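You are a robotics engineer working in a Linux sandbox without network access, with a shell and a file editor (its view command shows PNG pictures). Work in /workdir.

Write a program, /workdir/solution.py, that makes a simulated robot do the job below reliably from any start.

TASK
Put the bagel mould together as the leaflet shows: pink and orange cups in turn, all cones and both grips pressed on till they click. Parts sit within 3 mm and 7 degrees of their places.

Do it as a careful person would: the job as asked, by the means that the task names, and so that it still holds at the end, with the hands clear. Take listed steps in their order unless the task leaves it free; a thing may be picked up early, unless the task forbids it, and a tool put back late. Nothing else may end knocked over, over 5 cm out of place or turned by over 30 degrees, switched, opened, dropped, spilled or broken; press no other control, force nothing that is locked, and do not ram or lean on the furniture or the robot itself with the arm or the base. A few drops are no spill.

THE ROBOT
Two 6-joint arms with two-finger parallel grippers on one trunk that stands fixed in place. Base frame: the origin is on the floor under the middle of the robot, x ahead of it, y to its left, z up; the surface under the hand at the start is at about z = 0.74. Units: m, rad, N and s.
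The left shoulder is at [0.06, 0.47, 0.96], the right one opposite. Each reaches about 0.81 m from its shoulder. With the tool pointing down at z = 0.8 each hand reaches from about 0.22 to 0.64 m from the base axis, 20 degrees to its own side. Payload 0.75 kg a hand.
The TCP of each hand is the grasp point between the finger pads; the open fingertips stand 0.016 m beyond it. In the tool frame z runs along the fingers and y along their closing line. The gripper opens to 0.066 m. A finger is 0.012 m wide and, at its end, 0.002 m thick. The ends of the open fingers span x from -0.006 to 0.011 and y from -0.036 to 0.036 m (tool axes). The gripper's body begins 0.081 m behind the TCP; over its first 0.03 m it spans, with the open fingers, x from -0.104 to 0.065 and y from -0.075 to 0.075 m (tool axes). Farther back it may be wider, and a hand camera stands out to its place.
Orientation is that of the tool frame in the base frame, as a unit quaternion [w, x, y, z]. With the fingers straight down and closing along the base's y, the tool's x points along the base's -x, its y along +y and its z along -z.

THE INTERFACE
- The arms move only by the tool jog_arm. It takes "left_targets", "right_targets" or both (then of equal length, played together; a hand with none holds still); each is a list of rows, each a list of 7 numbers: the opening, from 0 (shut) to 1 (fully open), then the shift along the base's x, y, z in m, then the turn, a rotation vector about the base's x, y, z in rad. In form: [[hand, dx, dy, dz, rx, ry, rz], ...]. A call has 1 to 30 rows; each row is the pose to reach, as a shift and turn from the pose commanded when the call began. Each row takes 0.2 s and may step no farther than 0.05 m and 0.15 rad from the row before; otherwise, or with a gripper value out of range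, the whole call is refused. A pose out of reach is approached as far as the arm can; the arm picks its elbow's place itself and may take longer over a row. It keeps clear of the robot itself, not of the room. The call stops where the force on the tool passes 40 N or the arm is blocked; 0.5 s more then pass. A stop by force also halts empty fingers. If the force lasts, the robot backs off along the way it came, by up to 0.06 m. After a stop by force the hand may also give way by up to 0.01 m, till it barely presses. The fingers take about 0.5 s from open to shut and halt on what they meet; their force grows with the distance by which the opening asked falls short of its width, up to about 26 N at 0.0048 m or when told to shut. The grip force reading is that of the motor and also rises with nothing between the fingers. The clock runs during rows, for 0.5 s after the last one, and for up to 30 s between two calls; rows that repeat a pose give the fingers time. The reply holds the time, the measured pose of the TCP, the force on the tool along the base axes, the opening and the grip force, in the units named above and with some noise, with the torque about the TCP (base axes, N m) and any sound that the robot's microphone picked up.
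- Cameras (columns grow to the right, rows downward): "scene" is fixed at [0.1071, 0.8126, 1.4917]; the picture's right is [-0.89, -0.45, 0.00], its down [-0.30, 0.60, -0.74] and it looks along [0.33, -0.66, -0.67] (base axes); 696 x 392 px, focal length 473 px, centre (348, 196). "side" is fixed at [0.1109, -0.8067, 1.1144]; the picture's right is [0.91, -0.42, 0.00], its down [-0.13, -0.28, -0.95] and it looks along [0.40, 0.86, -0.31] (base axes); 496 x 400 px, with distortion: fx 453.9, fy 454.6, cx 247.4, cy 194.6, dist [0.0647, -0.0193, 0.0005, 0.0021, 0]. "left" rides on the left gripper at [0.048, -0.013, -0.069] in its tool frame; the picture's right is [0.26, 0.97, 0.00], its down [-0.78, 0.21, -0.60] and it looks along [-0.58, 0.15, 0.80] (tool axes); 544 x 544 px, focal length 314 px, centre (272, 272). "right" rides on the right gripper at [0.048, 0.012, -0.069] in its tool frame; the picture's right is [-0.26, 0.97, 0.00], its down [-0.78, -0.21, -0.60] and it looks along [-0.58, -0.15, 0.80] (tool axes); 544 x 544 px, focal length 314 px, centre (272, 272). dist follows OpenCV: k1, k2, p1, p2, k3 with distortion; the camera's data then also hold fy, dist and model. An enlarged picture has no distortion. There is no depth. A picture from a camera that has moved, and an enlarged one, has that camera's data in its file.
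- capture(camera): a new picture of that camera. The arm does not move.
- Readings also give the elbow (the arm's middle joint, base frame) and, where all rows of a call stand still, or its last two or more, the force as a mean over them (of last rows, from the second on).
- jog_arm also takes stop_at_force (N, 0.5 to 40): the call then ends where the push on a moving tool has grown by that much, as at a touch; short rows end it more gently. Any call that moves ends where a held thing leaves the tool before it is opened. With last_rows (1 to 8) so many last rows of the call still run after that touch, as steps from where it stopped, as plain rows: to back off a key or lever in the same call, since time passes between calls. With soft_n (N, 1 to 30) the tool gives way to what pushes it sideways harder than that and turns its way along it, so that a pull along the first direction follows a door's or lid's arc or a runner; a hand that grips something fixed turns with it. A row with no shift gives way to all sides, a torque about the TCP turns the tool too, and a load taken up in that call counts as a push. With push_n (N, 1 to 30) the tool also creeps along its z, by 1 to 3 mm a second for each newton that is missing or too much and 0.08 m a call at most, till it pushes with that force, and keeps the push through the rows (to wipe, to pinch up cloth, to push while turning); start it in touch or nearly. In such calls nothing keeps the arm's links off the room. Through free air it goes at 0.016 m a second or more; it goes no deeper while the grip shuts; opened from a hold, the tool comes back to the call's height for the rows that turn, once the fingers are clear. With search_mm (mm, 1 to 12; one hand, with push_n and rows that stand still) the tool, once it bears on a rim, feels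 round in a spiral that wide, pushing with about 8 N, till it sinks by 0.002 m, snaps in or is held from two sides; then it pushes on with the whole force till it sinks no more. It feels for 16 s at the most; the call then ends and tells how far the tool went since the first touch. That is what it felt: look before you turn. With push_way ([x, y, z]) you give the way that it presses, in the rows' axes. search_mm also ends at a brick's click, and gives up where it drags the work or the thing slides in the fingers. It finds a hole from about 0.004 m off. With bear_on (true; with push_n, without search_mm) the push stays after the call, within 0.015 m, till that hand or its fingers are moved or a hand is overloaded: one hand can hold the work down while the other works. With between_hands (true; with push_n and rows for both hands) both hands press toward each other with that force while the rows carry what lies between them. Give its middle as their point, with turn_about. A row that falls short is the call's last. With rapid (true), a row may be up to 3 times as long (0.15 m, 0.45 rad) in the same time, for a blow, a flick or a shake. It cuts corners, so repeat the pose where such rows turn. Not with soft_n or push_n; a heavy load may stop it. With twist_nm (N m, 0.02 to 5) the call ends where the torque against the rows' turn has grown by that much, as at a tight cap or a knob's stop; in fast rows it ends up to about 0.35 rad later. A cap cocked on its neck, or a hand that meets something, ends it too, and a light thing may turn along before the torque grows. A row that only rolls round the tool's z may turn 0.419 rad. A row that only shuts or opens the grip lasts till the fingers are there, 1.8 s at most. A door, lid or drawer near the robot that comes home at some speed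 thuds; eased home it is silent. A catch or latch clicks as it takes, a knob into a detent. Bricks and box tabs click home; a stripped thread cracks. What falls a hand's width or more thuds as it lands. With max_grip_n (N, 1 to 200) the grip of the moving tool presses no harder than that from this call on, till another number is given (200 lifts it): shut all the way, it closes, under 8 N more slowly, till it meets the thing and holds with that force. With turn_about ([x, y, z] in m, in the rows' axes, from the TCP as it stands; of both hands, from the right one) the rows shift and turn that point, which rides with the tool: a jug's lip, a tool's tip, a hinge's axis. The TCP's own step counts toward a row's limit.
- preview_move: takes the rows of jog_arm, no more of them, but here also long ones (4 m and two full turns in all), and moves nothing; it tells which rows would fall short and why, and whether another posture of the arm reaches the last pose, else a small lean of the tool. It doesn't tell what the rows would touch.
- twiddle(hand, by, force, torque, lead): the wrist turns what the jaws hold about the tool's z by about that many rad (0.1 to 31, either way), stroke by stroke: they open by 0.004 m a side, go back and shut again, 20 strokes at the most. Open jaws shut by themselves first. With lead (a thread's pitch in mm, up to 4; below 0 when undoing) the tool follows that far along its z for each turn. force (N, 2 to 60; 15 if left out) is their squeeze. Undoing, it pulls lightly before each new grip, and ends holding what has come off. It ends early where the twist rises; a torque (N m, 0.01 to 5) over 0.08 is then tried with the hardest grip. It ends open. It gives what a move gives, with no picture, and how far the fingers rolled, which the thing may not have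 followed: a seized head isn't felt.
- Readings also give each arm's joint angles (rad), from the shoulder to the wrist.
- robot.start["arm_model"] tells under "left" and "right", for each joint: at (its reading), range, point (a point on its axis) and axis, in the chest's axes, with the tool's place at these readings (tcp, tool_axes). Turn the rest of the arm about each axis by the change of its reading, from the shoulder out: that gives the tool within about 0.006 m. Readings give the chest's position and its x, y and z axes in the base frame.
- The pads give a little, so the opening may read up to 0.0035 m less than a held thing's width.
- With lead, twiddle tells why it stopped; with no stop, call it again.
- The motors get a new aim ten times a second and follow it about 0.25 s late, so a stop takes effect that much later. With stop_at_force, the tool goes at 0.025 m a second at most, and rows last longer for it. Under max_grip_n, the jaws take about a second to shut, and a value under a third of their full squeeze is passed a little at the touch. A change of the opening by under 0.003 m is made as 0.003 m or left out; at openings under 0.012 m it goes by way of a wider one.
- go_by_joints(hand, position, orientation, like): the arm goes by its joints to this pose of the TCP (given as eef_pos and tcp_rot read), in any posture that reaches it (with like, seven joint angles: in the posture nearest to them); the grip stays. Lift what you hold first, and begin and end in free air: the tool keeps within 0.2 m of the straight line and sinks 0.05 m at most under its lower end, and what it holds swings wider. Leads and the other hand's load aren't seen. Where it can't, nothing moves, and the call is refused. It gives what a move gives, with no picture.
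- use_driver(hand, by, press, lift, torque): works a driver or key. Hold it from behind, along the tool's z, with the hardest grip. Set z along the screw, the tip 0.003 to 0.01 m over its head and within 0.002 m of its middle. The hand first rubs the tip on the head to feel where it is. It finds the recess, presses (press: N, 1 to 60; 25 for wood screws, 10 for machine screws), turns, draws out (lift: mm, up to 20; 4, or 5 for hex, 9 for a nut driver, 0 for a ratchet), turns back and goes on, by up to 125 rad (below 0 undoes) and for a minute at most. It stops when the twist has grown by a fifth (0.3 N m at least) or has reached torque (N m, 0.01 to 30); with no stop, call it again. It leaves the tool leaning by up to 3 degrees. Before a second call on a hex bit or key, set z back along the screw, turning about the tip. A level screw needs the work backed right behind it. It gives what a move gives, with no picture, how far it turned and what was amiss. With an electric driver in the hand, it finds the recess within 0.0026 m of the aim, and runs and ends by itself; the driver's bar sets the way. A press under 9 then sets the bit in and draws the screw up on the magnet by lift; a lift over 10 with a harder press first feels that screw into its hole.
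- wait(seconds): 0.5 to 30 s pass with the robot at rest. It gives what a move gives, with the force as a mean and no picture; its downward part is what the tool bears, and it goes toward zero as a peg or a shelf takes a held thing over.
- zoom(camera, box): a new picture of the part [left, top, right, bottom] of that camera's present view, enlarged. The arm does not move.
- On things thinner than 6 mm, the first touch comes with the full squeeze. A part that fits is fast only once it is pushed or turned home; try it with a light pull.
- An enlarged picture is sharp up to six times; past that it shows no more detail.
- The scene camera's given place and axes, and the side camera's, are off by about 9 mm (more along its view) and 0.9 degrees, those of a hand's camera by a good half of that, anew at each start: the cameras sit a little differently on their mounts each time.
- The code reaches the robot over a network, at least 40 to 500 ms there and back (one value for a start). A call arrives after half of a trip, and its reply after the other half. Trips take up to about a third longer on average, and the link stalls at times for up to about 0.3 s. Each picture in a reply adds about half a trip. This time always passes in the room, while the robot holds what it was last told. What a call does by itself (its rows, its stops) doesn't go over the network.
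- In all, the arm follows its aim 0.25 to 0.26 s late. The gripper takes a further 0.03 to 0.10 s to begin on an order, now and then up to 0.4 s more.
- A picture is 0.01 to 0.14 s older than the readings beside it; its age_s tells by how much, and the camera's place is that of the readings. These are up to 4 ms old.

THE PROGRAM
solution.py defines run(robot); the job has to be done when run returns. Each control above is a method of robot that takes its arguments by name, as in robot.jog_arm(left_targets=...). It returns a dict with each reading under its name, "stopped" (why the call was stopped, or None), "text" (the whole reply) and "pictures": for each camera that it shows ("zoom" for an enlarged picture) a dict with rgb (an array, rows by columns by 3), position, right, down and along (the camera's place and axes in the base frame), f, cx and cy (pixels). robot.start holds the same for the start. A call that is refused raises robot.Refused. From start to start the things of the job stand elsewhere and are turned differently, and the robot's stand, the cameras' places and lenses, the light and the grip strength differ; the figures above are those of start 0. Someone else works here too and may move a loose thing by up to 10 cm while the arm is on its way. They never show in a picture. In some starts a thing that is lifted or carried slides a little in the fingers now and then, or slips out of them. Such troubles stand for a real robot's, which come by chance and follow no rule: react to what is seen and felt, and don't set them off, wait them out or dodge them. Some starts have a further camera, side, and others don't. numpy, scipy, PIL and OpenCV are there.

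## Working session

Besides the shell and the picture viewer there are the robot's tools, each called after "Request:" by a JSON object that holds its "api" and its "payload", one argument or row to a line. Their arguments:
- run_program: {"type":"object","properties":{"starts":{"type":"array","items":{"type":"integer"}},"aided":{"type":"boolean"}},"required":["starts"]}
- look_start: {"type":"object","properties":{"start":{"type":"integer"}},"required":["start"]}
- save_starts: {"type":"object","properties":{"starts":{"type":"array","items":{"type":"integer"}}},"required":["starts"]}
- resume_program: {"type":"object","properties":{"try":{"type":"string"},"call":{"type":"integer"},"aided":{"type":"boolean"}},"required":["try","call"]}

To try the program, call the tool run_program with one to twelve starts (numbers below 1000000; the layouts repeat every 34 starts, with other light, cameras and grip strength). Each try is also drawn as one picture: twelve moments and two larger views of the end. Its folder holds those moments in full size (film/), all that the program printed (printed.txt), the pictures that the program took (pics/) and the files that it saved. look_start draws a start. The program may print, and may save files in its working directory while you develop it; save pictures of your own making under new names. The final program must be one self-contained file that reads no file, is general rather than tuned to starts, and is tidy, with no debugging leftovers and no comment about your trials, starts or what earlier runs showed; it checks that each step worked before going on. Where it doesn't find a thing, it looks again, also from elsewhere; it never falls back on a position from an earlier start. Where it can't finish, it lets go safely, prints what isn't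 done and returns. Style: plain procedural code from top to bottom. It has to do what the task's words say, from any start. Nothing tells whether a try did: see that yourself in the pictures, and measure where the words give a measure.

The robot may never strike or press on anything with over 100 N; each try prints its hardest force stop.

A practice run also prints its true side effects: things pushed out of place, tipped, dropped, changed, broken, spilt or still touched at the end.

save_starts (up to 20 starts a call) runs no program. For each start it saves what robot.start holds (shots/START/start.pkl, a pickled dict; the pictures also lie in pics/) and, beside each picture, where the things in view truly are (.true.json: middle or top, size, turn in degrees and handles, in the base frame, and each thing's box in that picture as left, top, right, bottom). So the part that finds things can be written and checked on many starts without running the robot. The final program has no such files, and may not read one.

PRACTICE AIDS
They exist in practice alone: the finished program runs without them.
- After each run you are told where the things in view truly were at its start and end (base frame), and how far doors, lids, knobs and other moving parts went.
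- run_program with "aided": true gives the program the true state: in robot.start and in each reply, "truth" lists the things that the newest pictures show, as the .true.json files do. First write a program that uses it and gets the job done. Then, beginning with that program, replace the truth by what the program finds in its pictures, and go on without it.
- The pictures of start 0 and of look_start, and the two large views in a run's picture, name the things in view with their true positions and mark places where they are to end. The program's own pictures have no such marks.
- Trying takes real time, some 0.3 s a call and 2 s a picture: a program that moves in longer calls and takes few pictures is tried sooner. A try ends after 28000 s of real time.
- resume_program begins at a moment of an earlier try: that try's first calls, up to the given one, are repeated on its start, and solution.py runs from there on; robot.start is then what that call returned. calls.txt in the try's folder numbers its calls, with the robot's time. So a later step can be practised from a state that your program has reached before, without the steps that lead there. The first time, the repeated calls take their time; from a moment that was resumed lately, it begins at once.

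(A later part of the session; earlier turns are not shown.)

```bash
cd /workdir/dev; cat p4_plan.py
```

```text
# ---------------------------------------------------------------- keeping clear

# Points on the hand, in its tool frame: the slide, the camera and its bracket, the wrist; and one finger.
BODY = np.array([(x, y, -0.075) for x in (-0.022, 0.022) for y in np.linspace(-0.075, 0.075, 11)]
                + [(x, y, z) for y in (-0.026, -0.009, 0.009, 0.026)
                   for x, z in ((0.038, -0.07), (0.055, -0.071), (0.066, -0.083), (0.066, -0.11), (-0.04, -0.08),
                                (-0.06, -0.082), (-0.08, -0.086), (-0.107, -0.096), (-0.107, -0.135))]
                + list(lathe((0.05, -0.15), (0.05, -0.22))[::5]))
FINGER = np.vstack([np.linspace(tip, root, 8) for tip, root in (
    ((0.005, 0, 0), (0.02, 0.005, -0.065)), ((0.005, 0.002, 0), (0.02, 0.028, -0.065)),
    ((-0.005, 0, 0), (-0.032, 0.005, -0.065)), ((-0.005, 0.002, 0), (-0.032, 0.028, -0.065)))]) + TIP
TRAVEL_HEIGHT = TABLE + 0.052
PARKED = np.array([0.0, -0.2, 1.95, 0.0, 1.35, 0.0])


def finger_points(gap):
    finger = FINGER + [0.0, gap / 2, 0.0]
    return np.vstack([finger, finger * [1, -1, 1]])


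def disc(radius):
    return cv2.getStructuringElement(cv2.MORPH_ELLIPSE, (2 * int(round(radius / CELL)) + 1,) * 2)


def all_but(*skip):
    things = [world["frame"]] + world["parts"] + placed_parts()
    return [thing for thing in things if thing["pose"] is not None and not any(thing is other for other in skip)]


def tops_of(things, margin):
    """The height of these things on the level grid, each wider by the margin."""
    tops = np.full(GRID.shape[:2], TABLE, np.float32)
    pieces = [piece @ thing["pose"][1].T + thing["pose"][0] for thing in things for piece in solids(thing)]
    for piece in sorted(pieces, key=lambda piece: piece[:, 2].max()):
        cv2.fillConvexPoly(tops, cv2.convexHull(np.round(cell_of(piece)).astype(np.int32)), float(piece[:, 2].max()))
    return cv2.dilate(tops, disc(margin))


def heights(things, margin):
    return np.maximum(tops_of(things, margin), world["room"])


def height_maps(things):
    """The heights with the margin that must be kept, and with the one that is better kept."""
    return heights(things, 0.004), heights(things, 0.014)


def height_under(tops, points):
    cells = np.clip(np.round(cell_of(points)).astype(int), 0, [tops.shape[1] - 1, tops.shape[0] - 1])
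    return tops[cells[..., 1], cells[..., 0]]


def clearance(tops, pose, points):
    placed = points @ pose[1].T + pose[0]
    return (placed[:, 2] - height_under(tops, placed)).min()


def folds_in(q):
    """Whether the bracket on the hand would come near the forearm."""
    bracket = about_y(q[4]) @ about_z(q[5]) @ np.array([[-0.107, -0.107], [-0.024, 0.024], [0.062, 0.062]])
    return bool(((bracket[2] < 0.03) & (length(bracket[:2].T) < 0.05)).any())


def strain(q):
    """How near a posture is to the ends of the joints' ranges."""
    spare = np.minimum(q - JOINT_LOW, JOINT_HIGH - q) / [0.1, 0.25, 0.35, 1.2, 0.4, 0.3]
    return (np.maximum(1 - spare, 0) ** 2).sum()


def posture(hand, pose, gap, tops, room=-0.002, slack=0.0):
    """The readings for a tool pose, or None if it is out of reach or touches something."""
    q = joints_for(hand, *pose, slack)
    if q is None or folds_in(q + arms[hand]["offsets"]):
        return None
    return q if min(clearance(tops, pose, finger_points(gap)), clearance(tops, pose, BODY) - 0.008) > room else None


def moving_points(hand):
    arm = arms[hand]
    points = [finger_points(max(arm["gap"], arm["opening"])), BODY]
    if arm["held"] is not None:
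        points += [piece[::4] @ arm["hold"][1].T + arm["hold"][0] for piece in solids(arm["held"])]
    return np.vstack(points)


def raised(hand, q, points):
    """The posture straight above this one in which the hand and its load clear all parts."""
    place, axes = tool_pose(hand, q)
    lift = TRAVEL_HEIGHT - (points @ axes[2] + place[2]).min()
    high = joints_for(hand, place + lift * UP, axes, slack=0.2) if lift > 0.002 else q
    return q - [0, lift / 0.5, 0, 0, 0, 0] if high is None else high


def cross(hand, goal):
    """Up, across and down to a posture."""
    points, tops = moving_points(hand), np.maximum(heights(all_but(), 0.01), TRAVEL_HEIGHT - 0.018)
    start, end = raised(hand, arms[hand]["q"], points), raised(hand, goal, points)

    def headroom(path):
        return min(-1.0 if folds_in(q) else clearance(tops, tool_pose(hand, q), points)
                   for a, b in zip(path, path[1:]) for q in np.linspace(a, b, int(abs(b - a).max() / 0.05) + 3)[1:-1])

    paths = [[start, end]]
    for lift in (0.05, 0.12, 0.25, 0.45):
        over, tucked = lift * np.array([0, -1, 0, 0, 0, 0]), lift * np.array([0, -2, 1, 0, -0.3, 0])
        paths += [[start, (start + end) / 2 + over, end],
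                  [start, 0.85 * start + 0.15 * end + over, 0.15 * start + 0.85 * end + over, end],
                  [start, start + tucked, end + tucked, end]]
    path = next((path for path in paths if headroom(path) > 0.008), None) or max(paths, key=headroom)
    path = [arms[hand]["q"]] + path + [goal]
    return drive(hand, [b for a, b in zip(path, path[1:]) if abs(b - a).max() > 1e-6] or [goal])


def park(hand):
    return abs(arms[hand]["q"] - PARKED).max() < 0.1 or cross(hand, PARKED)


def travel(hand, goal):
    """Goes to a posture, with the other arm out of the way."""
    return park(OTHER[hand]) and cross(hand, goal)


# ---------------------------------------------------------------- looking

ROUND = np.radians(np.arange(0, 360, 15))

# Where a camera surveys the table from: ahead, to its arm's own side, with the hand's heading and lean.
OUTLOOKS = ((0.46, 0.40, -1.57, 0.6), (0.46, 0.47, 1.57, 0.6), (0.47, 0.15, 1.57, 0.6), (0.42, 0.12, -0.1, 0.8))


def viewing_postures(hand, point, distances, backs=(0.0,)):
    """Postures whose camera has the point just beyond the fingertips, at one of these distances."""
    tops, postures = np.maximum(heights(all_but(), 0.02), TABLE + 0.05), []
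    toward = about_z(bearing(point - shoulder(hand)))[:, 0]
    ray = np.array([-np.sin(0.28), -0.1 * SIDE[hand], np.cos(0.28)])
    for axes in (tool_axes(heading, lean) for heading in ROUND[::2] for lean in (-0.3, -0.05, 0.2, 0.45, 0.7)):
        places = [point - back * toward - axes @ (MOUNT_PLACE[hand] + distance * ray)
                  for back in backs for distance in distances]
        choices = [posture(hand, (place, axes), FULL_GAP, tops, 0.015) for place in places]
        postures += [q for q in choices if q is not None][:1]
    return postures


def overviews(hand):
    """Pictures down on this arm's half of the table, from the outside in, and from other places each time."""
    arm, s = arms[hand], SIDE[hand]
    shift = np.array([(0.0, 0.0, 0.0), (0.04, 0.03, -0.04), (-0.03, -0.02, -0.03)][arm["surveys"] % 3])
    arm["opening"], arm["surveys"] = FULL_GAP, arm["surveys"] + 1
    for x, y, heading, lean in OUTLOOKS:
        axes = tool_axes(s * heading, lean)
        q = joints_for(hand, (shift + [x, y, 1.15]) * [1, -s, 1] - axes @ MOUNT_PLACE[hand], axes, slack=0.1)
        if q is not None and travel(hand, q):
            yield take_view(hand)


def frame_views(hand, count):
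    """Pictures of the frame with the wrist turned in ways that differ as much as can be."""
    postures, chosen = viewing_postures(hand, world["frame"]["pose"][0], (0.22, 0.27), (0.0, 0.05)), []

    def novelty(q):
        return min([length((q - other) * [1, 1, 1, 1, 1.5, 0.4]) for other in chosen], default=9.0) - 0.3 * strain(q)

    for _ in range(min(count, len(postures))):
        chosen.append(max(postures, key=novelty))
    chosen.sort(key=lambda q: -(q[3] + q[5]) * np.sign(arms[hand]["q"][5]))
    return [take_view(hand) for q in chosen if travel(hand, q)]


def looks_at(point):
    """Pictures of a place from above with each free hand, and then of the whole table."""
    hands = [hand for hand in SIDE if arms[hand]["held"] is None]
    hands.sort(key=lambda hand: length(point - shoulder(hand)))
    for hand in hands:
        postures = viewing_postures(hand, point, (0.27, 0.22), (0.0, 0.05, 0.1))
        costs = [strain(q) + 0.1 * abs(q[5]) + 5 * length((tool_pose(hand, q)[0] - point)[:2]) for q in postures]
        arms[hand]["opening"] = FULL_GAP
        if postures and travel(hand, postures[np.argmin(costs)]):
            yield take_view(hand)
    for hand in hands:
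        yield from overviews(hand)


# ---------------------------------------------------------------- planning grasps

LEANS = (0.25, 0.0, 0.45, 0.62, -0.3, -0.55)
SKEWS = (0.0, 0.22, -0.22, 0.44, -0.44)
HOVER = 0.045
NO_WAY = {"cost": np.inf}


def cheapest(ways):
    return min(ways, key=lambda way: way["cost"], default=NO_WAY)


def possible(way):
    return way["cost"] < np.inf


def first_way(plan, parts):
    """The plan for the first of these parts that has one, or None."""
    return next(filter(possible, map(plan, parts)), None)


def upright(part):
    return part["pose"][1][2, 2] > 0.9


def styles(part):
    """The ways to hold a part: where along its axis, across what width, with which headings, lean and skew.

    With a skew the fingers come down at an angle to the part and swing it round as they shut.
    """
    shape, axes = SHAPE[part["kind"]], part["pose"][1]
    if shape == "grip":
        yaw = bearing(axes[:, 0]) + np.array([0.0, np.pi])
        kinds = [(0.009, 0.02, yaw, LEANS[:-1], SKEWS, 0.0), (0.009, 0.02, yaw, (-0.55, 0.72, -0.8), SKEWS, 1.0),
                 (0.009, 0.06, yaw + np.pi / 2, LEANS + (0.72, -0.8), (0.0,), 6.0)]
    elif shape == "cup":
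        kinds = [(0.0238, 0.058, ROUND, LEANS + (0.72,), (0.0,), 0.0)]
    elif upright(part):
        kinds = [(0.027, 0.0135, ROUND, LEANS, (0.0,), 0.0)]
    else:
        yaw = bearing(axes[:, 2])
        kinds = [(0.025, 0.0135, [yaw + np.pi], (0.5, 0.6, 0.7, 0.25, -0.3, -0.6, -0.72, -0.78, -0.85), SKEWS, 0.0),
                 (0.025, 0.0135, [yaw], (-0.7, -0.78, -0.85, -0.3, 0.25, 0.5, 0.72), SKEWS, 0.0),
                 (0.0175, 0.035, [yaw + np.pi / 2, yaw - np.pi / 2],
                  (0.25, 0.55, 0.73, -0.5, -0.6, -0.68, -0.78, -0.85), SKEWS[:3], 2.0),
                 (0.0175, 0.0135, [yaw, yaw + np.pi],
                  (0.55, 0.73, -0.5, -0.6, -0.68, -0.78), (0.66, -0.66, 0.9, -0.9, 1.1, -1.1), 0.0)]
    return [{"along": along, "width": width, "gap": min(width + 0.022 + 0.025 * abs(skew), FULL_GAP),
             "headings": headings, "lean": lean, "skew": skew, "name": (width, lean, skew),
             "cost": cost + (lean - 0.2) ** 2 + 8 * abs(skew)}
            for along, width, headings, leans, skews, cost in kinds for lean in leans for skew in skews]


def grasp_pose(part, style, heading):
    """The tool pose whose fingertips reach a little below the point that they pinch."""
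    lean, axes = style["lean"], tool_axes(heading, style["lean"])
    beyond = (0.006 - 0.005 * abs(np.sin(lean))) / np.cos(lean)
    return part["pose"][0] + style["along"] * part["pose"][1][:, 2] + beyond * axes[:, 2] - axes @ TIP, axes


def ease(hand, pose, gap, maps, slack=0.0):
    """What it costs to come down to a tool pose."""
    q = posture(hand, pose, gap, maps[0], -0.002 - slack / 25, slack)
    high = None if q is None else joints_for(hand, pose[0] + HOVER * UP, pose[1], slack=0.1 + slack)
    if high is None or abs(high - q).max() > 0.5:
        return np.inf
    return strain(q) + 0.04 * abs(q - arms[hand]["q"]).max() + (posture(hand, pose, gap, maps[1]) is None)


def best_grasp(hand, part, style, maps, slack=0.0):
    """The easiest heading for a style; what has failed on this part before costs more."""
    poses = [grasp_pose(part, style, heading + style["skew"]) for heading in style["headings"]]
    costs = [ease(hand, pose, style["gap"], maps, slack) for pose in poses]
    best = int(np.argmin(costs))
    heading, failures = style["headings"][best], part.get("failures", []).count((hand, style["name"]))
    return {"cost": costs[best] + style["cost"] + 0.7 * failures, "hand": hand, "part": part, "style": style,
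            "heading": heading, "pose": poses[best], "hold": seen_from(grasp_pose(part, style, heading), part["pose"])}


def grasps(part, maps):
    hands = [hand for hand in SIDE if length(middle(part)[:2] - shoulder(hand)[:2]) < 0.78]
    ways = [best_grasp(hand, part, style, maps) for hand in hands for style in styles(part)]
    return sorted(filter(possible, ways), key=lambda way: way["cost"])


def holding(hold, pose):
    """The tool pose that gives the held thing this pose."""
    axes = pose[1] @ hold[1].T
    return pose[0] - axes @ hold[0], axes


def release_gap(grasp):
    return min(grasp["style"]["width"] + 0.012, FULL_GAP)


def best_setting(grasp, poses, maps, slack=0.0):
    """The easiest of these poses to set a held thing in."""
    hand, hold, gap = grasp["hand"], grasp["hold"], release_gap(grasp)
    return cheapest({"cost": ease(hand, holding(hold, pose), gap, maps, slack), "pose": pose} for pose in poses)


def seat_poses(seat):
    place, axes = seat_pose(seat)
    return [(place, axes @ about_z(spin)) for spin in ((0.0, np.pi) if seat["kind"] == "grip" else ROUND)]


def seat_maps(seat, *skip):
    return height_maps(all_but(*skip, seat["cup"]["part"] if seat["kind"] == "cone" else None))


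def standing_axes(hold):
    """How a part held like this is best stood on the table; None if it would fall over."""
    fingers = hold[1][2]
    lean = np.arccos(np.clip(-fingers[2], -1, 1))
    tilt = max(lean - (0.68 if hold[1][0, 2] > 0 else 0.82), 0.0)
    axis = np.cross(UP, fingers)
    return turn(tilt * axis / (length(axis) + 1e-9)) if tilt < 0.36 else None


def table_poses(grasp, spot, stand):
    shape = SHAPE[grasp["part"]["kind"]]
    axes = standing_axes(grasp["hold"]) if stand else grasp["part"]["pose"][1]
    return [] if axes is None else [resting(shape, spot, about_z(spin) @ axes) for spin in ROUND]


def elbow_room(part):
    """For each place on the table, the gap that would be left around the part there."""
    bare = (cv2.erode(world["table"], disc(0.02)) > 0) & (heights(all_but(part), 0.002) < TABLE + 0.001)
    distance = cv2.distanceTransform((bare & (world["reserved"] == 0)).astype(np.uint8), cv2.DIST_L2, 5) * CELL
    return distance - (0.016 if part["kind"] == "cone" else 0.033)


def free_spots(part, hands, toward):
    """Bare places on the table, the handiest for these arms first."""
    spots, room, chosen = GRID[::10, ::10], elbow_room(part)[::10, ::10], []
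    cost = sum(((length(spots[..., :2] - shoulder(hand)[:2]) - 0.5) / 0.12) ** 2 for hand in hands)
    cost = cost + 25 * np.maximum(0.045 - room, 0) + 2 * length(spots[..., :2] - toward[:2])
    for spot in spots[room > 0.013][np.argsort(cost[room > 0.013])]:
        if len(chosen) < 12 and all(length(spot - other) > 0.035 for other in chosen):
            chosen.append(spot)
    return chosen


# ---------------------------------------------------------------- planning the next step

def plan_mount(part, seat, maps, known):
    """The best way to take a part straight to its seat; known keeps the seat's maps and the costs found there."""
    ways = []
    for grasp in grasps(part, maps) if upright(part) else []:
        key = grasp["hand"], grasp["style"]["name"]
        if key not in known:
            known[key] = best_setting(grasp, seat_poses(seat), known["maps"])["cost"]
        ways += [] if grasp["style"]["skew"] else [dict(grasp, cost=grasp["cost"] + known[key], spot=None)]
    return cheapest(ways)


def plan_move(part, stand, takers, toward, worth):
    """The best way to move a part on the table; worth(part, maps) is what remains to do from there."""
    maps, ways, round_base = height_maps(all_but(part)), [], stand and part["kind"] != "grip"
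    options = [grasp for grasp in grasps(part, maps) if not stand or standing_axes(grasp["hold"]) is not None]
    for hand in {grasp["hand"]: None for grasp in options}:
        for spot in free_spots(part, [hand] + takers, toward):
            for grasp in [grasp for grasp in options if grasp["hand"] == hand][:3]:
                poses = table_poses(grasp, spot, stand)
                tilt = np.arccos(min(poses[0][1][2, 2], 1.0)) if stand else 0.0
                for choice in [poses] if round_base else [[pose] for pose in poses[::2]]:
                    setting = best_setting(grasp, choice, maps)
                    cost = grasp["cost"] + setting["cost"] + 4 * tilt
                    ways.append(dict(grasp, cost=cost, spot=spot, stand=stand, goal=setting["pose"]))
    best, known = NO_WAY, {}
    for way in sorted(filter(possible, ways), key=lambda way: way["cost"])[:60]:
        if way["cost"] >= best["cost"]:
            break
        axes = np.eye(3) if round_base else way["goal"][1]
        key = tuple(np.round(np.r_[way["spot"], axes.ravel()], 2))
        if key not in known:
            known[key] = worth(dict(part, pose=resting(SHAPE[part["kind"]], way["spot"], axes)), maps)
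        best = cheapest([best, dict(way, cost=way["cost"] + known[key])])
    return best


def cost_to_stand(part, maps):
    return cheapest(grasp for grasp in grasps(part, maps) if standing_axes(grasp["hold"]) is not None)["cost"]


def plan_aside(part):
    """The best way to bring a part to a free and handy place, upright if that can be done at once."""
    way = plan_move(part, True, [], middle(part), cost_to_stand)
    if way["cost"] < 6.0 or upright(part):
        return way
    return cheapest([way, plan_move(part, False, [], middle(part), cost_to_stand)])


def plan_step(seat, parts):
    """The next thing to do toward filling a seat: mount a part, stand it where it can be mounted, or turn it first."""
    known, place = {"maps": seat_maps(seat)}, seat_pose(seat)[0]
    parts = sorted(parts, key=lambda part: length(middle(part) - place) - upright(part) + 0.1 * len(part["failures"]))
    direct = cheapest(plan_mount(part, seat, height_maps(all_but(part)), known) for part in parts)
    if direct["cost"] < 2.5:
        return direct

    def cost_to_mount(moved, maps):
        return plan_mount(moved, seat, maps, known)["cost"]

    taker, ways = min(SIDE, key=lambda hand: length(place - shoulder(hand))), [dict(direct, cost=direct["cost"] - 1.5)]
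    for part in parts:
        ways.append(plan_move(part, True, [taker], place, cost_to_mount))
        if cheapest(ways)["cost"] < 3.5:
            break
    if cheapest(ways)["cost"] > 4.5:
        turnings = [plan_move(part, False, [], place, cost_to_stand) for part in parts if not upright(part)]
        ways += [dict(way, cost=way["cost"] + 3.0) for way in turnings]
    return cheapest(ways)


def plan_unblocking(part):
    """The best way to move aside a loose part that keeps the hand from this one."""
    grasp = cheapest(grasps(part, height_maps(all_but(*world["parts"]))))
    if not possible(grasp):
        return NO_WAY
    blockers = [other for other in world["parts"] if other is not part
                and posture(grasp["hand"], grasp["pose"], grasp["style"]["gap"], tops_of([other], 0.008)) is None]
    points = np.vstack([BODY, finger_points(FULL_GAP)]) @ grasp["pose"][1].T + grasp["pose"][0]
    cells = np.round(cell_of(points[points[:, 2] < TRAVEL_HEIGHT])).astype(np.int32)
    cv2.fillConvexPoly(world["reserved"], cv2.convexHull(cells), 1)
    return cheapest(plan_aside(other) for other in blockers)


# ---------------------------------------------------------------- planning a place for the frame

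def mould_at(pose):
    """The finished mould, were the frame to lie like this."""
    parts = [{"kind": seat["kind"], "pose": carried(pose, (seat["place"], seat["axes"]))} for seat in world["seats"]]
    return [{"kind": "frame", "pose": pose}] + parts


def within_reach(pose, limit):
    """Whether every empty seat could be filled at no more than this cost with the frame in this pose."""
    parts = [part for part, seat in zip(mould_at(pose)[1:], world["seats"])
             if seat["part"] is None and SHAPE[seat["kind"]] != "cup"]
    spans = [min(length((part["pose"][0] - shoulder(hand))[:2]) for hand in SIDE) for part in parts]
    costs = (cheapest(grasps(parts[i], [world["room"]] * 2))["cost"] for i in np.argsort(spans)[::-1])
    return max(spans, default=0.0) < 0.71 and all(cost < limit for cost in costs)


def hindrance(pose, part):
    """How much harder the mould as it is now, in this pose, would make it to take a part."""
    frame, *parts = mould_at(pose)
    maps = height_maps([frame] + [other for other, seat in zip(parts, world["seats"]) if seat["part"] is not None])
    free = cheapest(grasps(part, [world["room"]] * 2))
    return cheapest(grasps(part, maps))["cost"] - free["cost"] if possible(free) else 0.0


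def handles():
    """Where the frame can be pinched: on the web between two empty holes, or on a bare rib."""
    empty = [seat["place"] * [1, 1, 0] for seat in world["seats"] if seat["part"] is None and seat["kind"] != "cone"]
    holes = [place for place in empty if abs(place[1]) > 0.01]
    webs = [((a + b) / 2 - 0.0015 * UP, bearing(b - a), 0.025, 0.0)
            for i, a in enumerate(holes) for b in holes[:i] if length(b - a) < 0.09]
    ribs = [(rib + 0.008 * UP, 0.0, 0.004, 2.0) for rib in empty if abs(rib[1]) < 0.01]
    for place, across, width, cost in webs + ribs:
        handle = {"kind": "frame", "pose": carried(world["frame"]["pose"], (place, about_z(across)))}
        headings = bearing(handle["pose"][1][:, 1]) + np.array([0.0, np.pi])
        for lean in (0.25, 0.0, 0.45, -0.3, -0.55):
            yield handle, {"along": 0.0, "width": width, "gap": width + 0.022, "headings": headings, "lean": lean,
                           "skew": 0.0, "name": None, "cost": cost + 5 * length(place)}


def frame_path(goal):
    start = world["frame"]["pose"]
    return [nudged(start, share * pose_miss(start, goal)) for share in np.linspace(0, 1, 6)]


def plan_drag(hemmed):
    """The least shift of the frame that frees these parts and has all seats well within reach, and how to hold it."""
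    start, maps = world["frame"]["pose"], [world["room"]] * 2
    free = (cv2.erode(world["table"], disc(0.01)) > 0) & (world["room"] < TABLE + 0.02)
    rim = np.vstack(SOLIDS["frame"][:2])[::5]
    spots = np.array([middle(part) for part in world["parts"]] + [np.zeros(3)])

    def cost(goal):
        local = abs((spots - goal[0]) @ goal[1])
        in_way = ((local[:, 0] < 0.18) & (local[:, 1] < 0.125)).sum()
        return length(pose_miss(start, goal) * [20, 20, 0, 0, 0, 3]) + 0.3 * in_way

    goals = [nudged(start, np.array([x, y, 0, 0, 0, yaw])) for x in np.arange(-0.12, 0.061, 0.015)
             for y in np.arange(-0.12, 0.121, 0.03) for yaw in np.radians([0, -13, 13, -26, 26, -45, 45])]
    holds = [best_grasp(hand, handle, style, maps) for handle, style in handles() for hand in SIDE]
    holds = [dict(grasp, hold=seen_from(grasp["pose"], start)) for grasp in holds if possible(grasp)]
    for goal in sorted(goals, key=cost):
        on_table = height_under(free, rim @ goal[1].T + goal[0]).all()
        if on_table and within_reach(goal, 0.6) and all(hindrance(goal, part) < 2 for part in hemmed):
            way = cheapest(dict(grasp, cost=grasp["cost"] + best_setting(grasp, [goal], maps)["cost"], goal=goal)
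                           for grasp in holds)
            if possible(way):
                return way
    return NO_WAY
```

```bash
cd /workdir/dev; cat p2_see.py
```

```text
# ---------------------------------------------------------------- shapes

def lathe(*rings):
    """Points on circles round the z axis, each given by its radius and level."""
    angles = np.linspace(0, 2 * np.pi, 40, endpoint=False)
    return np.vstack([np.c_[r * np.cos(angles), r * np.sin(angles), np.full(40, z)] for r, z in rings])


def slab(half_x, half_y, corner, *levels):
    """A rounded rectangle at these levels."""
    return np.vstack([ring + np.sign(ring) * [half_x - corner, half_y - corner, 0.0]
                      for ring in (lathe((corner, z))[1::2] for z in levels)])


# The frame's origin is the middle of the plate's top; a part's is the middle of its underside.
PLATE = 0.016
HOLES = [np.array([0.0836 * i, 0.0418 * j, 0.0]) for i in (-1, 0, 1) for j in (-1, 1)]
HOLE_RADIUS = 0.0295
RIBS = [np.array([0.1476 * i, 0.0, 0.0]) for i in (-1, 1)]
FLANGE, CUP_HEIGHT, CUP_FLOOR, CONE_HEIGHT, GRIP_HEIGHT = 0.0138, 0.0285, 0.003, 0.035, 0.0142
SOLIDS = {
    "cup": [lathe((0.0321, FLANGE), (0.0324, FLANGE + 0.0013), (0.0321, FLANGE + 0.0026)),
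            lathe((0.029, FLANGE), (0.029, CUP_HEIGHT - 0.0008), (0.0284, CUP_HEIGHT)),
            lathe((0.02, 0.0), (0.026, 0.0034), (0.0288, 0.0084), (0.0288, FLANGE))],
    "cone": [lathe((0.0102, 0.0), (0.0107, 0.0006), (0.0079, 0.007)), lathe((0.0082, 0.005), (0.0067, 0.02)),
             lathe((0.0069, 0.018), (0.0067, 0.032), (0.0054, 0.034), (0.002, CONE_HEIGHT))],
    "grip": [np.vstack([slab(0.030, 0.010, 0.0028, 0.0, 0.012), slab(0.0274, 0.0074, 0.0028, GRIP_HEIGHT)])],
    "frame": [slab(0.1336, 0.0918, 0.004, 0.0, -PLATE), slab(0.1596, 0.038, 0.004, 0.0, -0.004)]
             + [slab(0.002, 0.022, 0.001, 0.0, 0.01) + rib for rib in RIBS],
}
CUP_TOP = SOLIDS["cup"][:2]
SHAPE = {"pink": "cup", "orange": "cup", "cone": "cone", "grip": "grip", "frame": "frame"}
KINDS = ("pink", "orange", "cone", "grip")
MIDDLE = {"cup": 0.016, "cone": 0.0155, "grip": 0.007}
LYING = about_y(np.radians(96.5))


def solids(thing):
    return SOLIDS[SHAPE[thing["kind"]]]


def middle(part):
    return part["pose"][0] + MIDDLE[SHAPE[part["kind"]]] * part["pose"][1][:, 2]


def resting(shape, spot, axes, level=TABLE):
    """The pose in which a part with these axes rests on a level, its middle over the spot."""
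    lowest = min((piece @ axes[2]).min() for piece in SOLIDS[shape])
    return np.r_[spot[:2] - MIDDLE[shape] * axes[:2, 2], level - lowest], axes


def frame_lines(pose):
    """The plate's edges as a camera sees them: short lines that have the plate on their left."""
    def facing(lines):
        sight, out = -pose[0] @ pose[1] - lines.mean(1), np.cross(lines[:, 1] - lines[:, 0], UP)
        return (sight * out).sum(1) / length(out) / length(sight)

    circle = lathe((HOLE_RADIUS, 0.0))[::-1]
    holes = np.vstack([np.stack([circle, np.roll(circle, -1, axis=0)], 1) + hole for hole in HOLES])
    holes[facing(holes) > 0, :, 2] = -0.003
    lines = [holes]
    for a, b, count, skirt in (((-0.125, -0.0918), (0.125, -0.0918), 50, True),
                               ((0.1336, -0.085), (0.1336, -0.045), 12, True),
                               ((0.137, -0.0395), (0.154, -0.0354), 12, False),
                               ((0.1597, -0.029), (0.1597, 0.029), 30, False),
                               ((0.154, 0.0354), (0.137, 0.0395), 12, False),
                               ((0.1336, 0.045), (0.1336, 0.085), 12, True)):
        row = np.linspace((*a, 0.0), (*b, 0.0), count + 1)
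        both = np.vstack([np.stack([row[:-1], row[1:]], 1) * sign for sign in (1, -1)])
        lines.append(both[facing(both) < 0.04] if skirt else both)
    return np.vstack(lines)


def finger_lines(gap):
    """The edges that outline both fingertips in the hand's camera."""
    lines = []
    for a, b, count in (((0.0096, 0.0125, -0.024), (0.005, 0.001, 0.0), 12), ((0.005, 0.0, 0.0), (-0.005, 0.0, 0.0), 8),
                        ((-0.005, 0.0, 0.0), (-0.0172, 0.0033, -0.036), 12)):
        row = np.linspace(a, b, count + 3)[1:-1] + TIP + [0.0, gap / 2, 0.0]
        lines += [np.stack([row[:-1], row[1:]], 1), np.stack([row[1:], row[:-1]], 1) * [1, -1, 1]]
    return np.vstack(lines)


def finger_solids(gap):
    corners = np.array([(x, y, z) for z, xs, ys in ((0.0, (-0.005, 0.005), (0.0, 0.002)),
                                                    (-0.06, (-0.026, 0.017), (0.005, 0.031)),
                                                    (-0.085, (-0.034, 0.02), (0.007, 0.031))) for x in xs for y in ys])
    return [(corners + TIP + [0.0, gap / 2, 0.0]) * [1, s, 1] for s in (1, -1)]


# ---------------------------------------------------------------- pictures

# The least tint that tells a cup, and a grip.
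RED, TEAL = 0.067, 0.17


def take_view(hand):
    return as_view(hand, link["robot"].capture(camera=hand)["pictures"][hand])


def as_view(hand, picture):
    """A picture with the joint readings at its moment, as the camera's given pose tells them."""
    arm = arms[hand]
    given = Rotation.from_matrix(np.array([picture[key] for key in ("right", "down", "along")]).T)
    axes = given.as_matrix() @ MOUNT_AXES[hand].T
    weight = np.repeat([4.0, 1.0], 3)
    miss = pose_miss(forward(hand, arm["q"]), (np.array(picture["position"]) - axes @ MOUNT_PLACE[hand], axes)) * weight
    rows = jacobian(hand, arm["q"]) * weight[:, None]
    q = arm["q"] + np.linalg.solve(rows.T @ rows + 0.3 * np.eye(6), rows.T @ miss)
    link["views"] = link.get("views", 0) + 1
    return {"hand": hand, "q": q, "gap": arm["gap"], "rgb": np.array(picture["rgb"]), "f": picture["f"],
            "centre": np.array([picture["cx"], picture["cy"]]) - 0.5, "number": link["views"], "features": {}}


def camera_pose(view):
    arm = arms[view["hand"]]
    place, axes = tool_pose(view["hand"], view["q"])
    return place + axes @ arm["camera"][0], axes @ arm["camera"][1]


def seen_from(camera, pose):
    """A pose in the axes of another."""
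    return (pose[0] - camera[0]) @ camera[1], camera[1].T @ pose[1]


def carried(carrier, pose):
    """The reverse of seen_from."""
    return carrier[0] + carrier[1] @ pose[0], carrier[1] @ pose[1]


def pixels(view, pose, points):
    """Where points of a thing show whose pose is given in the camera's axes."""
    local = points @ pose[1].T + pose[0]
    return view["centre"] + view["f"] * local[..., :2] / np.maximum(local[..., 2:], 0.004)


def base_pixels(view, points):
    return pixels(view, seen_from(camera_pose(view), (np.zeros(3), np.eye(3))), points)


def on_level(view, spots, height):
    """The points at this height that show at these pixels."""
    place, axes = camera_pose(view)
    rays = np.c_[(np.reshape(spots, (-1, 2)) - view["centre"]) / view["f"], np.ones(np.size(spots) // 2)] @ axes.T
    return place + rays * (height - place[2]) / np.minimum(rays[:, 2:], -0.02)


def paint(mask, view, pose, pieces, margin):
    for piece in pieces:
        if (piece @ pose[1][2] + pose[0][2]).max() > 0.004:
            hull = cv2.convexHull(np.round(pixels(view, pose, piece)).astype(np.int32))
            cv2.fillConvexPoly(mask, hull, 1)
            cv2.polylines(mask, [hull], True, 1, 2 * margin)
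    return mask


def finger_mask(view, margin=4):
    pose = seen_from(arms[view["hand"]]["camera"], (np.zeros(3), np.eye(3)))
    return paint(np.zeros(view["rgb"].shape[:2], np.uint8), view, pose, finger_solids(view["gap"]), margin)


def things_mask(view, things, margin=4):
    """The fingers and these things, as they should show."""
    mask, camera = finger_mask(view), camera_pose(view)
    for thing in things:
        paint(mask, view, seen_from(camera, thing["pose"]), solids(thing), margin)
    return mask


def feature(view, name):
    if name not in view["features"]:
        view["features"][name] = highlight(view["rgb"], name)
    return view["features"][name]


def highlight(rgb, name):
    """A picture in which the named thing or tint is brighter than what lies around it."""
    rgb = cv2.GaussianBlur(rgb.astype(np.float32), (0, 0), 0.8)
    r, g, b = cv2.split(rgb)
    total = r + g + b + 30
    if name == "frame":
        return np.log(r + b + 20) * 1.5
    if name == "cone":
        return np.log(np.maximum(np.minimum(g, b) - 0.7 * abs(r - g), 0) + 40) * 2
    if name in ("cup", "grip"):
        return (r - g if name == "cup" else (g + b) / 2 - r) / 40
    if name in ("red", "teal"):
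        return (r - g if name == "red" else (g + b) / 2 - r) / total
    dark = np.median(rgb[total < np.percentile(total, 8)], axis=0) + 0.1
    tint = length(rgb - (total[..., None] - 30) * dark / dark.sum()) / (total + 30)
    return -np.minimum(tint / 0.03 + np.maximum(total - 360, 0) / 150, 1.3)


def sample(image, spots, outside=0.0):
    rows = spots.reshape(len(spots), -1, 2).astype(np.float32)
    values = cv2.remap(image, rows, None, cv2.INTER_LINEAR, borderValue=outside)
    return values.reshape(spots.shape[:-1] + image.shape[2:])


# ---------------------------------------------------------------- fitting outlines

def silhouette(view, pose, pieces, most=120):
    """The outline of a union of convex pieces, as short lines."""
    spots = [pixels(view, pose, piece).astype(np.float32) for piece in pieces]
    hulls = [cv2.convexHull(spot, clockwise=True, returnPoints=False).ravel() for spot in spots]
    lines = []
    for i, (piece, spot, hull) in enumerate(zip(pieces, spots, hulls)):
        loop = np.r_[hull, hull[0]]
        along = np.r_[0.0, np.cumsum(length(np.diff(spot[loop], axis=0)))]
        marks = np.linspace(0.0, along[-1], int(np.clip(along[-1] / 4, 24, most)))
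        row = np.array([np.interp(marks, along, column) for column in piece[loop].T]).T
        others = [spots[j][hulls[j]] for j in range(len(pieces)) if j != i]
        outer = [all(cv2.pointPolygonTest(other, (float(u), float(v)), True) < 0.2 for other in others)
                 for u, v in pixels(view, pose, (row[1:] + row[:-1]) / 2)]
        lines.append(np.stack([row[:-1], row[1:]], 1)[outer])
    return np.vstack(lines)


def line_normals(view, pose, lines):
    ends = pixels(view, pose, lines)
    along = ends[:, 1] - ends[:, 0]
    return ends.mean(1), along[:, ::-1] * [-1, 1] / (length(along)[:, None] + 1e-9)


def match_edges(view, image, hidden, pose, lines, span):
    """For each line in sight, the steepest fall of the image across it."""
    spots, normals = line_normals(view, pose, lines)
    sight = sample(hidden.astype(np.float32), spots, 1.0) == 0
    sight &= (spots > 3).all(1) & (spots < np.array(hidden.shape[::-1]) - 4).all(1)
    if not sight.any():
        return {"points": np.zeros((0, 3)), "edges": np.zeros((0, 2)), "normals": np.zeros((0, 2)), "sight": sight}
    spots, normals = spots[sight], normals[sight]
    offsets = np.arange(-span - 2, span + 2.1, 0.5)
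    across = np.clip(spots[:, None] + normals[:, None] * offsets[:, None], 0, np.array(hidden.shape[::-1]) - 1)
    fall = -ndimage.gaussian_filter1d(sample(image, across), 1.3, axis=1, order=1)
    best, each = fall[:, 4:-4].argmax(1) + 4, np.arange(len(spots))
    a, b, c = fall[each, best - 1], fall[each, best], fall[each, best + 1]
    shift = offsets[best] + 0.5 * np.clip((a - c) / np.minimum(2 * (a - 2 * b + c), -1e-9), -1, 1)
    edges = spots + normals * shift[:, None]
    clear = (b > 0.02) & (sample(hidden.astype(np.float32), edges, 1.0) == 0)
    return {"points": lines[sight].mean(1)[clear], "edges": edges[clear], "normals": normals[clear], "sight": sight}


def edge_misses(view, pose, match):
    return ((pixels(view, pose, match["points"]) - match["edges"]) * match["normals"]).sum(1)


def fit_outline(view, layers, pose_of, spread, spans, start=None):
    """Fits a pose to edges. Each layer is an image, what is hidden in it, and the lines that should show at a pose."""
    guess = np.zeros(6)
    x = np.array(guess if start is None else start, float)
    for span in spans:
        pose = pose_of(x)
        matches = [match_edges(view, image, hidden, pose, lines_at(pose), span) for image, hidden, lines_at in layers]
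        match = {key: np.concatenate([each[key] for each in matches]) for key in matches[0]}
        if len(match["points"]) < 8:
            return {"x": x, "share": 0.0, "sight": 0.0, "count": 0}
        noise = max(1.5, span / 3)
        x = solve(lambda y: edge_misses(view, pose_of(y), match) / noise, x, guess, spread, max(0.5, span / 5) / noise)
    count = np.exp(-(edge_misses(view, pose_of(x), match) / 1.2) ** 2).sum()
    return {"x": x, "share": count / match["sight"].sum(), "sight": match["sight"].mean(), "count": count}


def nudged(pose, x):
    return pose[0] + x[:3], turn(x[3:]) @ pose[1]


# ---------------------------------------------------------------- the table from above

CELL = 0.002
GRID = np.stack(np.meshgrid(np.arange(0.1, 1.1, CELL), np.arange(-0.9, 0.9, CELL), [0.0]), -1)[:, :, 0]
ROBOT_STAND = np.where(GRID[..., 0] < 0.215, 0.84, TABLE).astype(np.float32)


def cell_of(points):
    return (points[..., :2] - GRID[0, 0, :2]) / CELL


def from_above(view, image, height, margin=4):
    """The image on the level grid; zero where it shows nothing."""
    open_view = np.where(finger_mask(view, margin), 0, image).astype(np.float32)
    return sample(open_view, base_pixels(view, GRID + height * UP))


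def greenness(rgb):
    return rgb @ np.array([-1.0, 2.0, -1.0]) / (rgb.sum(-1) + 30)


def table_colour(view):
    """The usual colour of the table in this picture."""
    spots = np.mgrid[4:view["rgb"].shape[0]:8, 4:view["rgb"].shape[1]:8].reshape(2, -1)
    places = on_level(view, spots[::-1].T, TABLE)
    colours = cv2.blur(view["rgb"], (5, 5))[tuple(spots)].astype(float)
    usable = (finger_mask(view, 20)[tuple(spots)] == 0) & (colours[:, 1] < 1.5 * colours[:, 0])
    usable &= (abs(places[:, 0] - 0.5) < 0.3) & (abs(places[:, 1]) < 0.65)
    green = np.where(usable, greenness(colours), 0.0)
    return np.median(colours[green >= 0.5 * np.percentile(green, 98.5)], axis=0)


def over_table(view, name):
    """By how much each pixel exceeds the table in a feature."""
    return feature(view, name) - highlight(table_colour(view)[None, None], name)[0, 0]


def coloured(view):
    """Where cups and grips show, with a margin."""
    tinted = (feature(view, "red") > RED) | (feature(view, "teal") > TEAL)
    return cv2.dilate(tinted.astype(np.uint8), np.ones((7, 7)))


def frame_stencil(yaw):
    grid = np.stack(np.meshgrid(*[np.arange(-48, 49) * 2 * CELL] * 2, [0.0]), -1)[:, :, 0] @ about_z(yaw)
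    x, y = abs(grid[..., 0]), abs(grid[..., 1])
    plate = ((x < 0.134) & (y < 0.092)) | ((x < 0.16) & (y < 0.036))
    holes = np.any([length(grid - hole) < HOLE_RADIUS for hole in HOLES], axis=0)
    return (np.where(plate & ~holes, 1.0, np.where(holes, -1.2, -0.6)) * ((x < 0.17) & (y < 0.115))).astype(np.float32)


def spot_frame(view, sight):
    """The frame's pose in the camera's axes, sought all over a picture; None if it does not show."""
    bright = np.where(feature(view, "red") > 0.055, -1.0, np.clip((over_table(view, "frame") - 0.4) * 5, -1, 1))
    plan = from_above(view, bright, TABLE + PLATE, 20)[::2, ::2].copy()
    finds = [(cv2.minMaxLoc(cv2.matchTemplate(plan, frame_stencil(yaw), cv2.TM_CCORR)), yaw)
             for yaw in np.radians(np.arange(0, 180, 4))]
    for _ in range(2):
        (_, _, _, (column, row)), yaw = max(finds, key=lambda find: find[0][1])
        place = GRID[2 * (row + 48), 2 * (column + 48)] + (TABLE + PLATE) * UP
        sighted = sight_frame(view, (place, about_z(yaw)), sight)
        if sighted is not None:
            return sighted
        finds = [find for find in finds if abs(np.sin(find[1] - yaw)) > 0.5]
    return None


def sight_frame(view, pose, sight):
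    """The frame's pose in the camera's axes, by its outline alone; None if it does not fit."""
    rough = seen_from(camera_pose(view), pose)
    lines = frame_lines(rough)
    layer = feature(view, "frame"), finger_mask(view, 8) | coloured(view), lambda _: lines
    fit = fit_outline(view, [layer], lambda x: nudged(rough, x), [0.03] * 3 + [0.1] * 3, (20, 14, 9, 6, 4, 3, 2))
    return nudged(rough, fit["x"]) if fit["share"] > 0.72 and fit["sight"] > sight else None


def level_pose(pose):
    """A frame pose laid flat on the table."""
    return np.r_[pose[0][:2], TABLE + PLATE], about_z(bearing(pose[1][:, 0]))


# ---------------------------------------------------------------- calibration

def calibrate_camera(views):
    """Finds how the camera sits on the hand from where the fingertips show."""
    hand = views[0]["hand"]
    nominal, tool = (MOUNT_PLACE[hand], MOUNT_AXES[hand]), (np.zeros(3), np.eye(3))
    images, lines = [feature(view, "fingers") for view in views], finger_lines(views[0]["gap"])
    normals = line_normals(views[0], seen_from(nominal, tool), lines)[1]
    shifts = np.stack(np.meshgrid(*[np.arange(-0.015, 0.0151, 0.0015)] * 3), -1).reshape(-1, 3)
    spots = pixels(views[0], seen_from(nominal, tool), lines.mean(1) - shifts[:, None])
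    image = np.mean(images, axis=0)
    contrast = (sample(image, spots - 4 * normals) - sample(image, spots + 4 * normals)).mean(1)
    layer = image, np.zeros(image.shape), lambda _: lines
    fit = fit_outline(views[0], [layer], lambda x: seen_from(nudged(nominal, x), tool), [0.01] * 3 + [0.012] * 3,
                      (8, 5, 3, 2), np.r_[shifts[contrast.argmax()], 0, 0, 0])
    arms[hand]["mount"] = arms[hand]["camera"] = nudged(nominal, fit["x"])
    return fit["share"]


def calibrate_arms(sightings):
    """Fits each arm's joint offsets, and the frame's pose, to (view, frame in camera) pairs. Returns their misses."""
    place, axes = world["frame"]["pose"]

    def misses(x):
        world["frame"]["pose"] = nudged((place, axes), np.r_[x[:2], 0, 0, 0, x[2]])
        for arm, y in zip(arms.values(), x[3:].reshape(2, 15)):
            arm["offsets"], arm["base"], arm["camera"] = y[:6], y[6:9], nudged(arm["mount"], y[9:])
        rows = []
        for view, sighted in sightings:
            camera = camera_pose(view)
            expected = seen_from(camera, world["frame"]["pose"])
            if expected[1][:, 0] @ sighted[1][:, 0] < 0:
                expected = expected[0], expected[1] @ about_z(np.pi)
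            rows.append(pose_miss(expected, sighted) / np.repeat([0.0004 + 0.001 * sighted[0][2], 0.005], 3))
        return np.concatenate(rows)

    joints, base, camera_mount = [0.02, 0.012, 0.012, 0.06, 0.06, 0.06], [0.003] * 3, [0.0004] * 3 + [0.006] * 3
    spread = np.r_[0.1, 0.1, 0.3, np.tile(joints + base + camera_mount, 2)]
    guess = np.r_[0, 0, 0, np.tile(np.r_[np.zeros(8), 0.003, np.zeros(6)], 2)]
    x = solve(misses, solve(misses, guess, guess, spread, 1000.0), guess, spread, 2.5)
    return abs(misses(x)).reshape(-1, 6).max(1)
```

```bash
cd /workdir/dev; cat lab.py replay.py notes.py util.py drop.py dropcfg.py z7.py build.sh mkfinal.py; ls /tmp/rp_*
```

```text
# loads the solution's parts and a run's log for offline work
import sys,os,glob,pickle,json,time
sys.path.insert(0,'/workdir/dev')
for _f in ('p1_arm','p2_see','p3_find','p4_plan','p5_job'):
    if os.path.exists(f'/workdir/dev/{_f}.py'): exec(compile(open(f'/workdir/dev/{_f}.py').read(),_f,'exec'))
from util import load,things
from mont import mont
np.set_printoptions(linewidth=200,suppress=True)
def fresh():
    world.clear()
    for h in SIDE: arms[h]=dict(offsets=np.zeros(6),base=np.zeros(3),camera=(MOUNT_PLACE[h],MOUNT_AXES[h]),mount=(MOUNT_PLACE[h],MOUNT_AXES[h]),opening=FULL_GAP,held=None,surveys=0)
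def run_views(folder):
    L=pickle.load(open(f'/workdir/runs/{folder}/log.pkl','rb')); fs=[f for f in sorted(glob.glob(f'/workdir/runs/{folder}/pics/*.png'),key=lambda f:int(os.path.basename(f).split('_')[0])) if not os.path.basename(f).startswith('000')]
    out=[]
    for i,(name,kw,r) in enumerate(L):
        if name in('zoom','capture'):
            f=fs[len(out)]; v=as_view(kw['camera'],load(f)); v.update(file=f,kind=name,call=i); out.append(v)
        else: take_readings(r)
    return out
def draw(view,pose,outline,im=None,col=(0,0,255),k=1):
    im=cv2.resize(view['rgb'][:,:,::-1],None,fx=k,fy=k,interpolation=cv2.INTER_CUBIC) if im is None else im
    L=silhouette(view,pose,outline) if isinstance(outline,list) else outline
    s,n=line_normals(view,pose,L)
    for u,m in zip((s+.5)*k-.5,n):
        if abs(u).max()<5000: cv2.line(im,tuple(np.round(u*16).astype(int)),tuple(np.round((u+2*m)*16).astype(int)),col,1,cv2.LINE_AA,4)
    return im
from replay import replay
NOTES=[]
def note(*a): NOTES.append(a)
def restore(rp,snap):
    import copy
    a,w=copy.deepcopy(snap['state']); arms.clear(); arms.update(a); world.clear(); world.update(w); world.update(rp['maps'])
    return dict(snap['view'],rgb=cv2.imread(snap['file'])[:,:,::-1].copy(),features={})
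# replays a run offline and keeps the program's state at every picture
import sys,os,glob,pickle,copy,numpy as np,cv2
sys.path.insert(0,'/workdir/dev')
from util import load
class Done(BaseException): pass
def replay(name):
    d='/workdir/runs/'+name; cache='/tmp/rp_%s.pkl'%name
    if os.path.exists(cache): return pickle.load(open(cache,'rb'))
    src=open(d+'/solution.py').read().split('LIMIT_S=')[0]; G={}; exec(compile(src,'sol','exec'),G); G['note']=lambda *a:None
    L=pickle.load(open(d+'/log.pkl','rb')); fs=[f for f in sorted(glob.glob(d+'/pics/*.png'),key=lambda f:int(os.path.basename(f).split('_')[0])) if not os.path.basename(f).startswith('000')]
    snaps=[]; st=dict(i=0,p=0)
    class R:
        class Refused(Exception): pass
        start=pickle.load(open(d+'/start.pkl','rb'))
        def __getattr__(s,name):
            def g(**kw):
                if st['i']>=len(L) or L[st['i']][0]!=name: raise Done
                r=dict(L[st['i']][2]); st['i']+=1
                if name in('capture','zoom'):
                    c=list(r['pictures'])[0]; r['pictures']={c:dict(r['pictures'][c],rgb=cv2.imread(fs[st['p']])[:,:,::-1].copy())}; st['p']+=1
                return r
            return g
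    tv=G['take_view']
    def take_view(*a,**k):
        v=tv(*a,**k); w={k:x for k,x in G['world'].items() if k not in('table','room','reserved')}
        snaps.append(dict(call=st['i'],file=fs[st['p']-1],view={k:x for k,x in v.items() if k not in('rgb','features')},state=copy.deepcopy((G['arms'],w)),by=[sys._getframe(i).f_code.co_name for i in (1,2)])); return v
    G['take_view']=take_view
    try: G['run'](R())
    except Done: print('diverged at',st['i'],'of',len(L))
    out=dict(snaps=snaps,maps={k:G['world'].get(k) for k in('table','room','reserved')}); pickle.dump(out,open(cache,'wb')); return out
if __name__=='__main__':
    for n in sys.argv[1:]: replay(n)
_NOTES = None
def _last():
    return next((e[2] for e in globals().get('LOG', [])[::-1] if 'left_force' in e[2]), {})
def force(hand): return _last().get(hand + '_force', [0, 0, 0])
def note(*a):
    global _NOTES
    if _NOTES is None: _NOTES = open('notes.txt', 'w')
    def f(x):
        if isinstance(x, (str, bool, np.bool_, int)) or x is None: return str(x)
        x = np.asarray(x, float)
        return ('%.2f' % x) if x.ndim == 0 else '[' + ' '.join('%.1f' % v for v in x.ravel()) + ']'
    _NOTES.write('%d/%.0fs ' % (len(globals().get('LOG', [])), _last().get('time_s', 0)) + ' '.join(f(x) for x in a) + '\n'); _NOTES.flush()
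def chosen_seats(): return world['seats']
import sys,json,pickle,glob,os
sys.path.insert(0,'/workdir/dev')
from kin import *
def load(f):
    f=f[:-4] if f.endswith('.png') else f
    j=json.load(open(f+'.json'))
    p={k:(np.array(v) if isinstance(v,list) else v) for k,v in j.items()}
    p['rgb']=cv2.imread(f+'.png')[:,:,::-1].copy()
    return p
def project(pic, P):
    d = np.asarray(P) - pic['position']
    z = d @ pic['along']
    return np.stack([pic['cx'] + pic['f'] * (d @ pic['right']) / z, pic['cy'] + pic['f'] * (d @ pic['down']) / z], -1)
def things(i):
    T=[]
    for f in glob.glob(f'/workdir/shots/{i%34}/pics/*.true.json'):
        for t in json.load(open(f))['things']:
            if not any(u['name']==t['name'] and u['centre']==t['centre'] for u in T): T.append(t)
    return T
def cam_R(pic):
    M=np.array([pic['right'],pic['down'],pic['along']]).T
    u,_,v=np.linalg.svd(M); return u@v

def sub(f,*pairs):
    s=open(f).read()
    for a,b in zip(pairs[::2],pairs[1::2]):
        assert s.count(a)==1,(f,a,s.count(a)); s=s.replace(a,b)
    open(f,'w').write(s)
import random as _rnd
_hover, _mount, _count, _state = hover, mount, {}, {}
def mount(hand, seat):
    shape = SHAPE[seat["kind"]]; _count[shape] = _count.get(shape, 0) + 1
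    _state["drop"] = _count[shape] in DROPS.get(shape, ())
    _mount(hand, seat); _state["drop"] = False
def hover(hand, pose):
    if _state.get("drop"):
        _state["drop"] = False
        r = _rnd.Random(int(pose[0][0] * 1e6)); d, a = r.choice(OFFS), r.uniform(0, 6.28)
        for dd in (d, 0):
            if _hover(hand, (pose[0] + dd * about_z(a)[:, 0], pose[1])) is not None: break
        note("FORCED DROP", arms[hand]["held"]["kind"], dd * 1000)
        set_gap(hand, min(arms[hand]["gap"] + 0.02, FULL_GAP)); set_gap(hand, 0.0)
    return _hover(hand, pose)
DROPS={"cup":(2,5),"grip":(1,),"cone":(6,)}; OFFS=(0,0,0.015,0.03,0.05)
exec(open('/workdir/dev/lab.py').read())
name=sys.argv[1]; calls=[int(c) for c in sys.argv[2:]]; rp=replay(name); ims=[]
for sn in rp['snaps']:
    if sn['call'] in calls:
        im=cv2.resize(cv2.imread(sn['file']),(400,400),interpolation=cv2.INTER_AREA); cv2.putText(im,'%d %s'%(sn['call'],sn['by'][1]),(5,18),0,.6,(0,255,255),2); ims.append(im)
while len(ims)%4: ims.append(ims[0]*0)
cv2.imwrite('/workdir/v/a.jpg',np.vstack([np.hstack(ims[i:i+4]) for i in range(0,len(ims),4)]))
#!/bin/bash
# build.sh LIMIT files...
cd /workdir/dev; L=$1; shift
cat "$@" > ../solution.py; { echo "LIMIT_S=$L"; cat guard.py devtools.py; } >> ../solution.py
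import ast,sys
src=''.join(open(f'/workdir/dev/{f}.py').read() for f in ('p1_arm','p2_see','p3_find','p4_plan','p5_job'))
lines=src.split('\n'); drop=set()
for n in ast.walk(ast.parse(src)):
    if isinstance(n,ast.Expr) and isinstance(n.value,ast.Call) and getattr(n.value.func,'id','')=='note': drop|=set(range(n.lineno-1,n.end_lineno))
out='\n'.join(l for i,l in enumerate(lines) if i not in drop)
ast.parse(out); open(sys.argv[1] if sys.argv[1:] else '/workdir/solution.py','w').write(out)
print(len(out.split('\n')),'lines')
/tmp/rp_009_start12.pkl
/tmp/rp_009_start18.pkl
/tmp/rp_009_start27.pkl
/tmp/rp_009_start3.pkl
/tmp/rp_009_start30.pkl
/tmp/rp_009_start6.pkl
/tmp/rp_010_start12.pkl
/tmp/rp_010_start18.pkl
/tmp/rp_010_start27.pkl
/tmp/rp_010_start30.pkl
/tmp/rp_010_start6.pkl
/tmp/rp_011_start0.pkl
/tmp/rp_011_start10.pkl
/tmp/rp_011_start13.pkl
/tmp/rp_011_start15.pkl
/tmp/rp_011_start2.pkl
/tmp/rp_011_start20.pkl
/tmp/rp_011_start24.pkl
/tmp/rp_011_start28.pkl
/tmp/rp_011_start31.pkl
/tmp/rp_011_start32.pkl
/tmp/rp_011_start33.pkl
/tmp/rp_011_start7.pkl
/tmp/rp_012_start11.pkl
/tmp/rp_012_start19.pkl
/tmp/rp_012_start4.pkl
/tmp/rp_012_start5.pkl
/tmp/rp_012_start58.pkl
/tmp/rp_012_start8.pkl
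/tmp/rp_016_start64.pkl
/tmp/rp_019_start112.pkl
/tmp/rp_019_start116.pkl
/tmp/rp_020_start112.pkl
/tmp/rp_021_start125.pkl
/tmp/rp_021_start129.pkl
/tmp/rp_021_start131.pkl
/tmp/rp_021_start133.pkl
```

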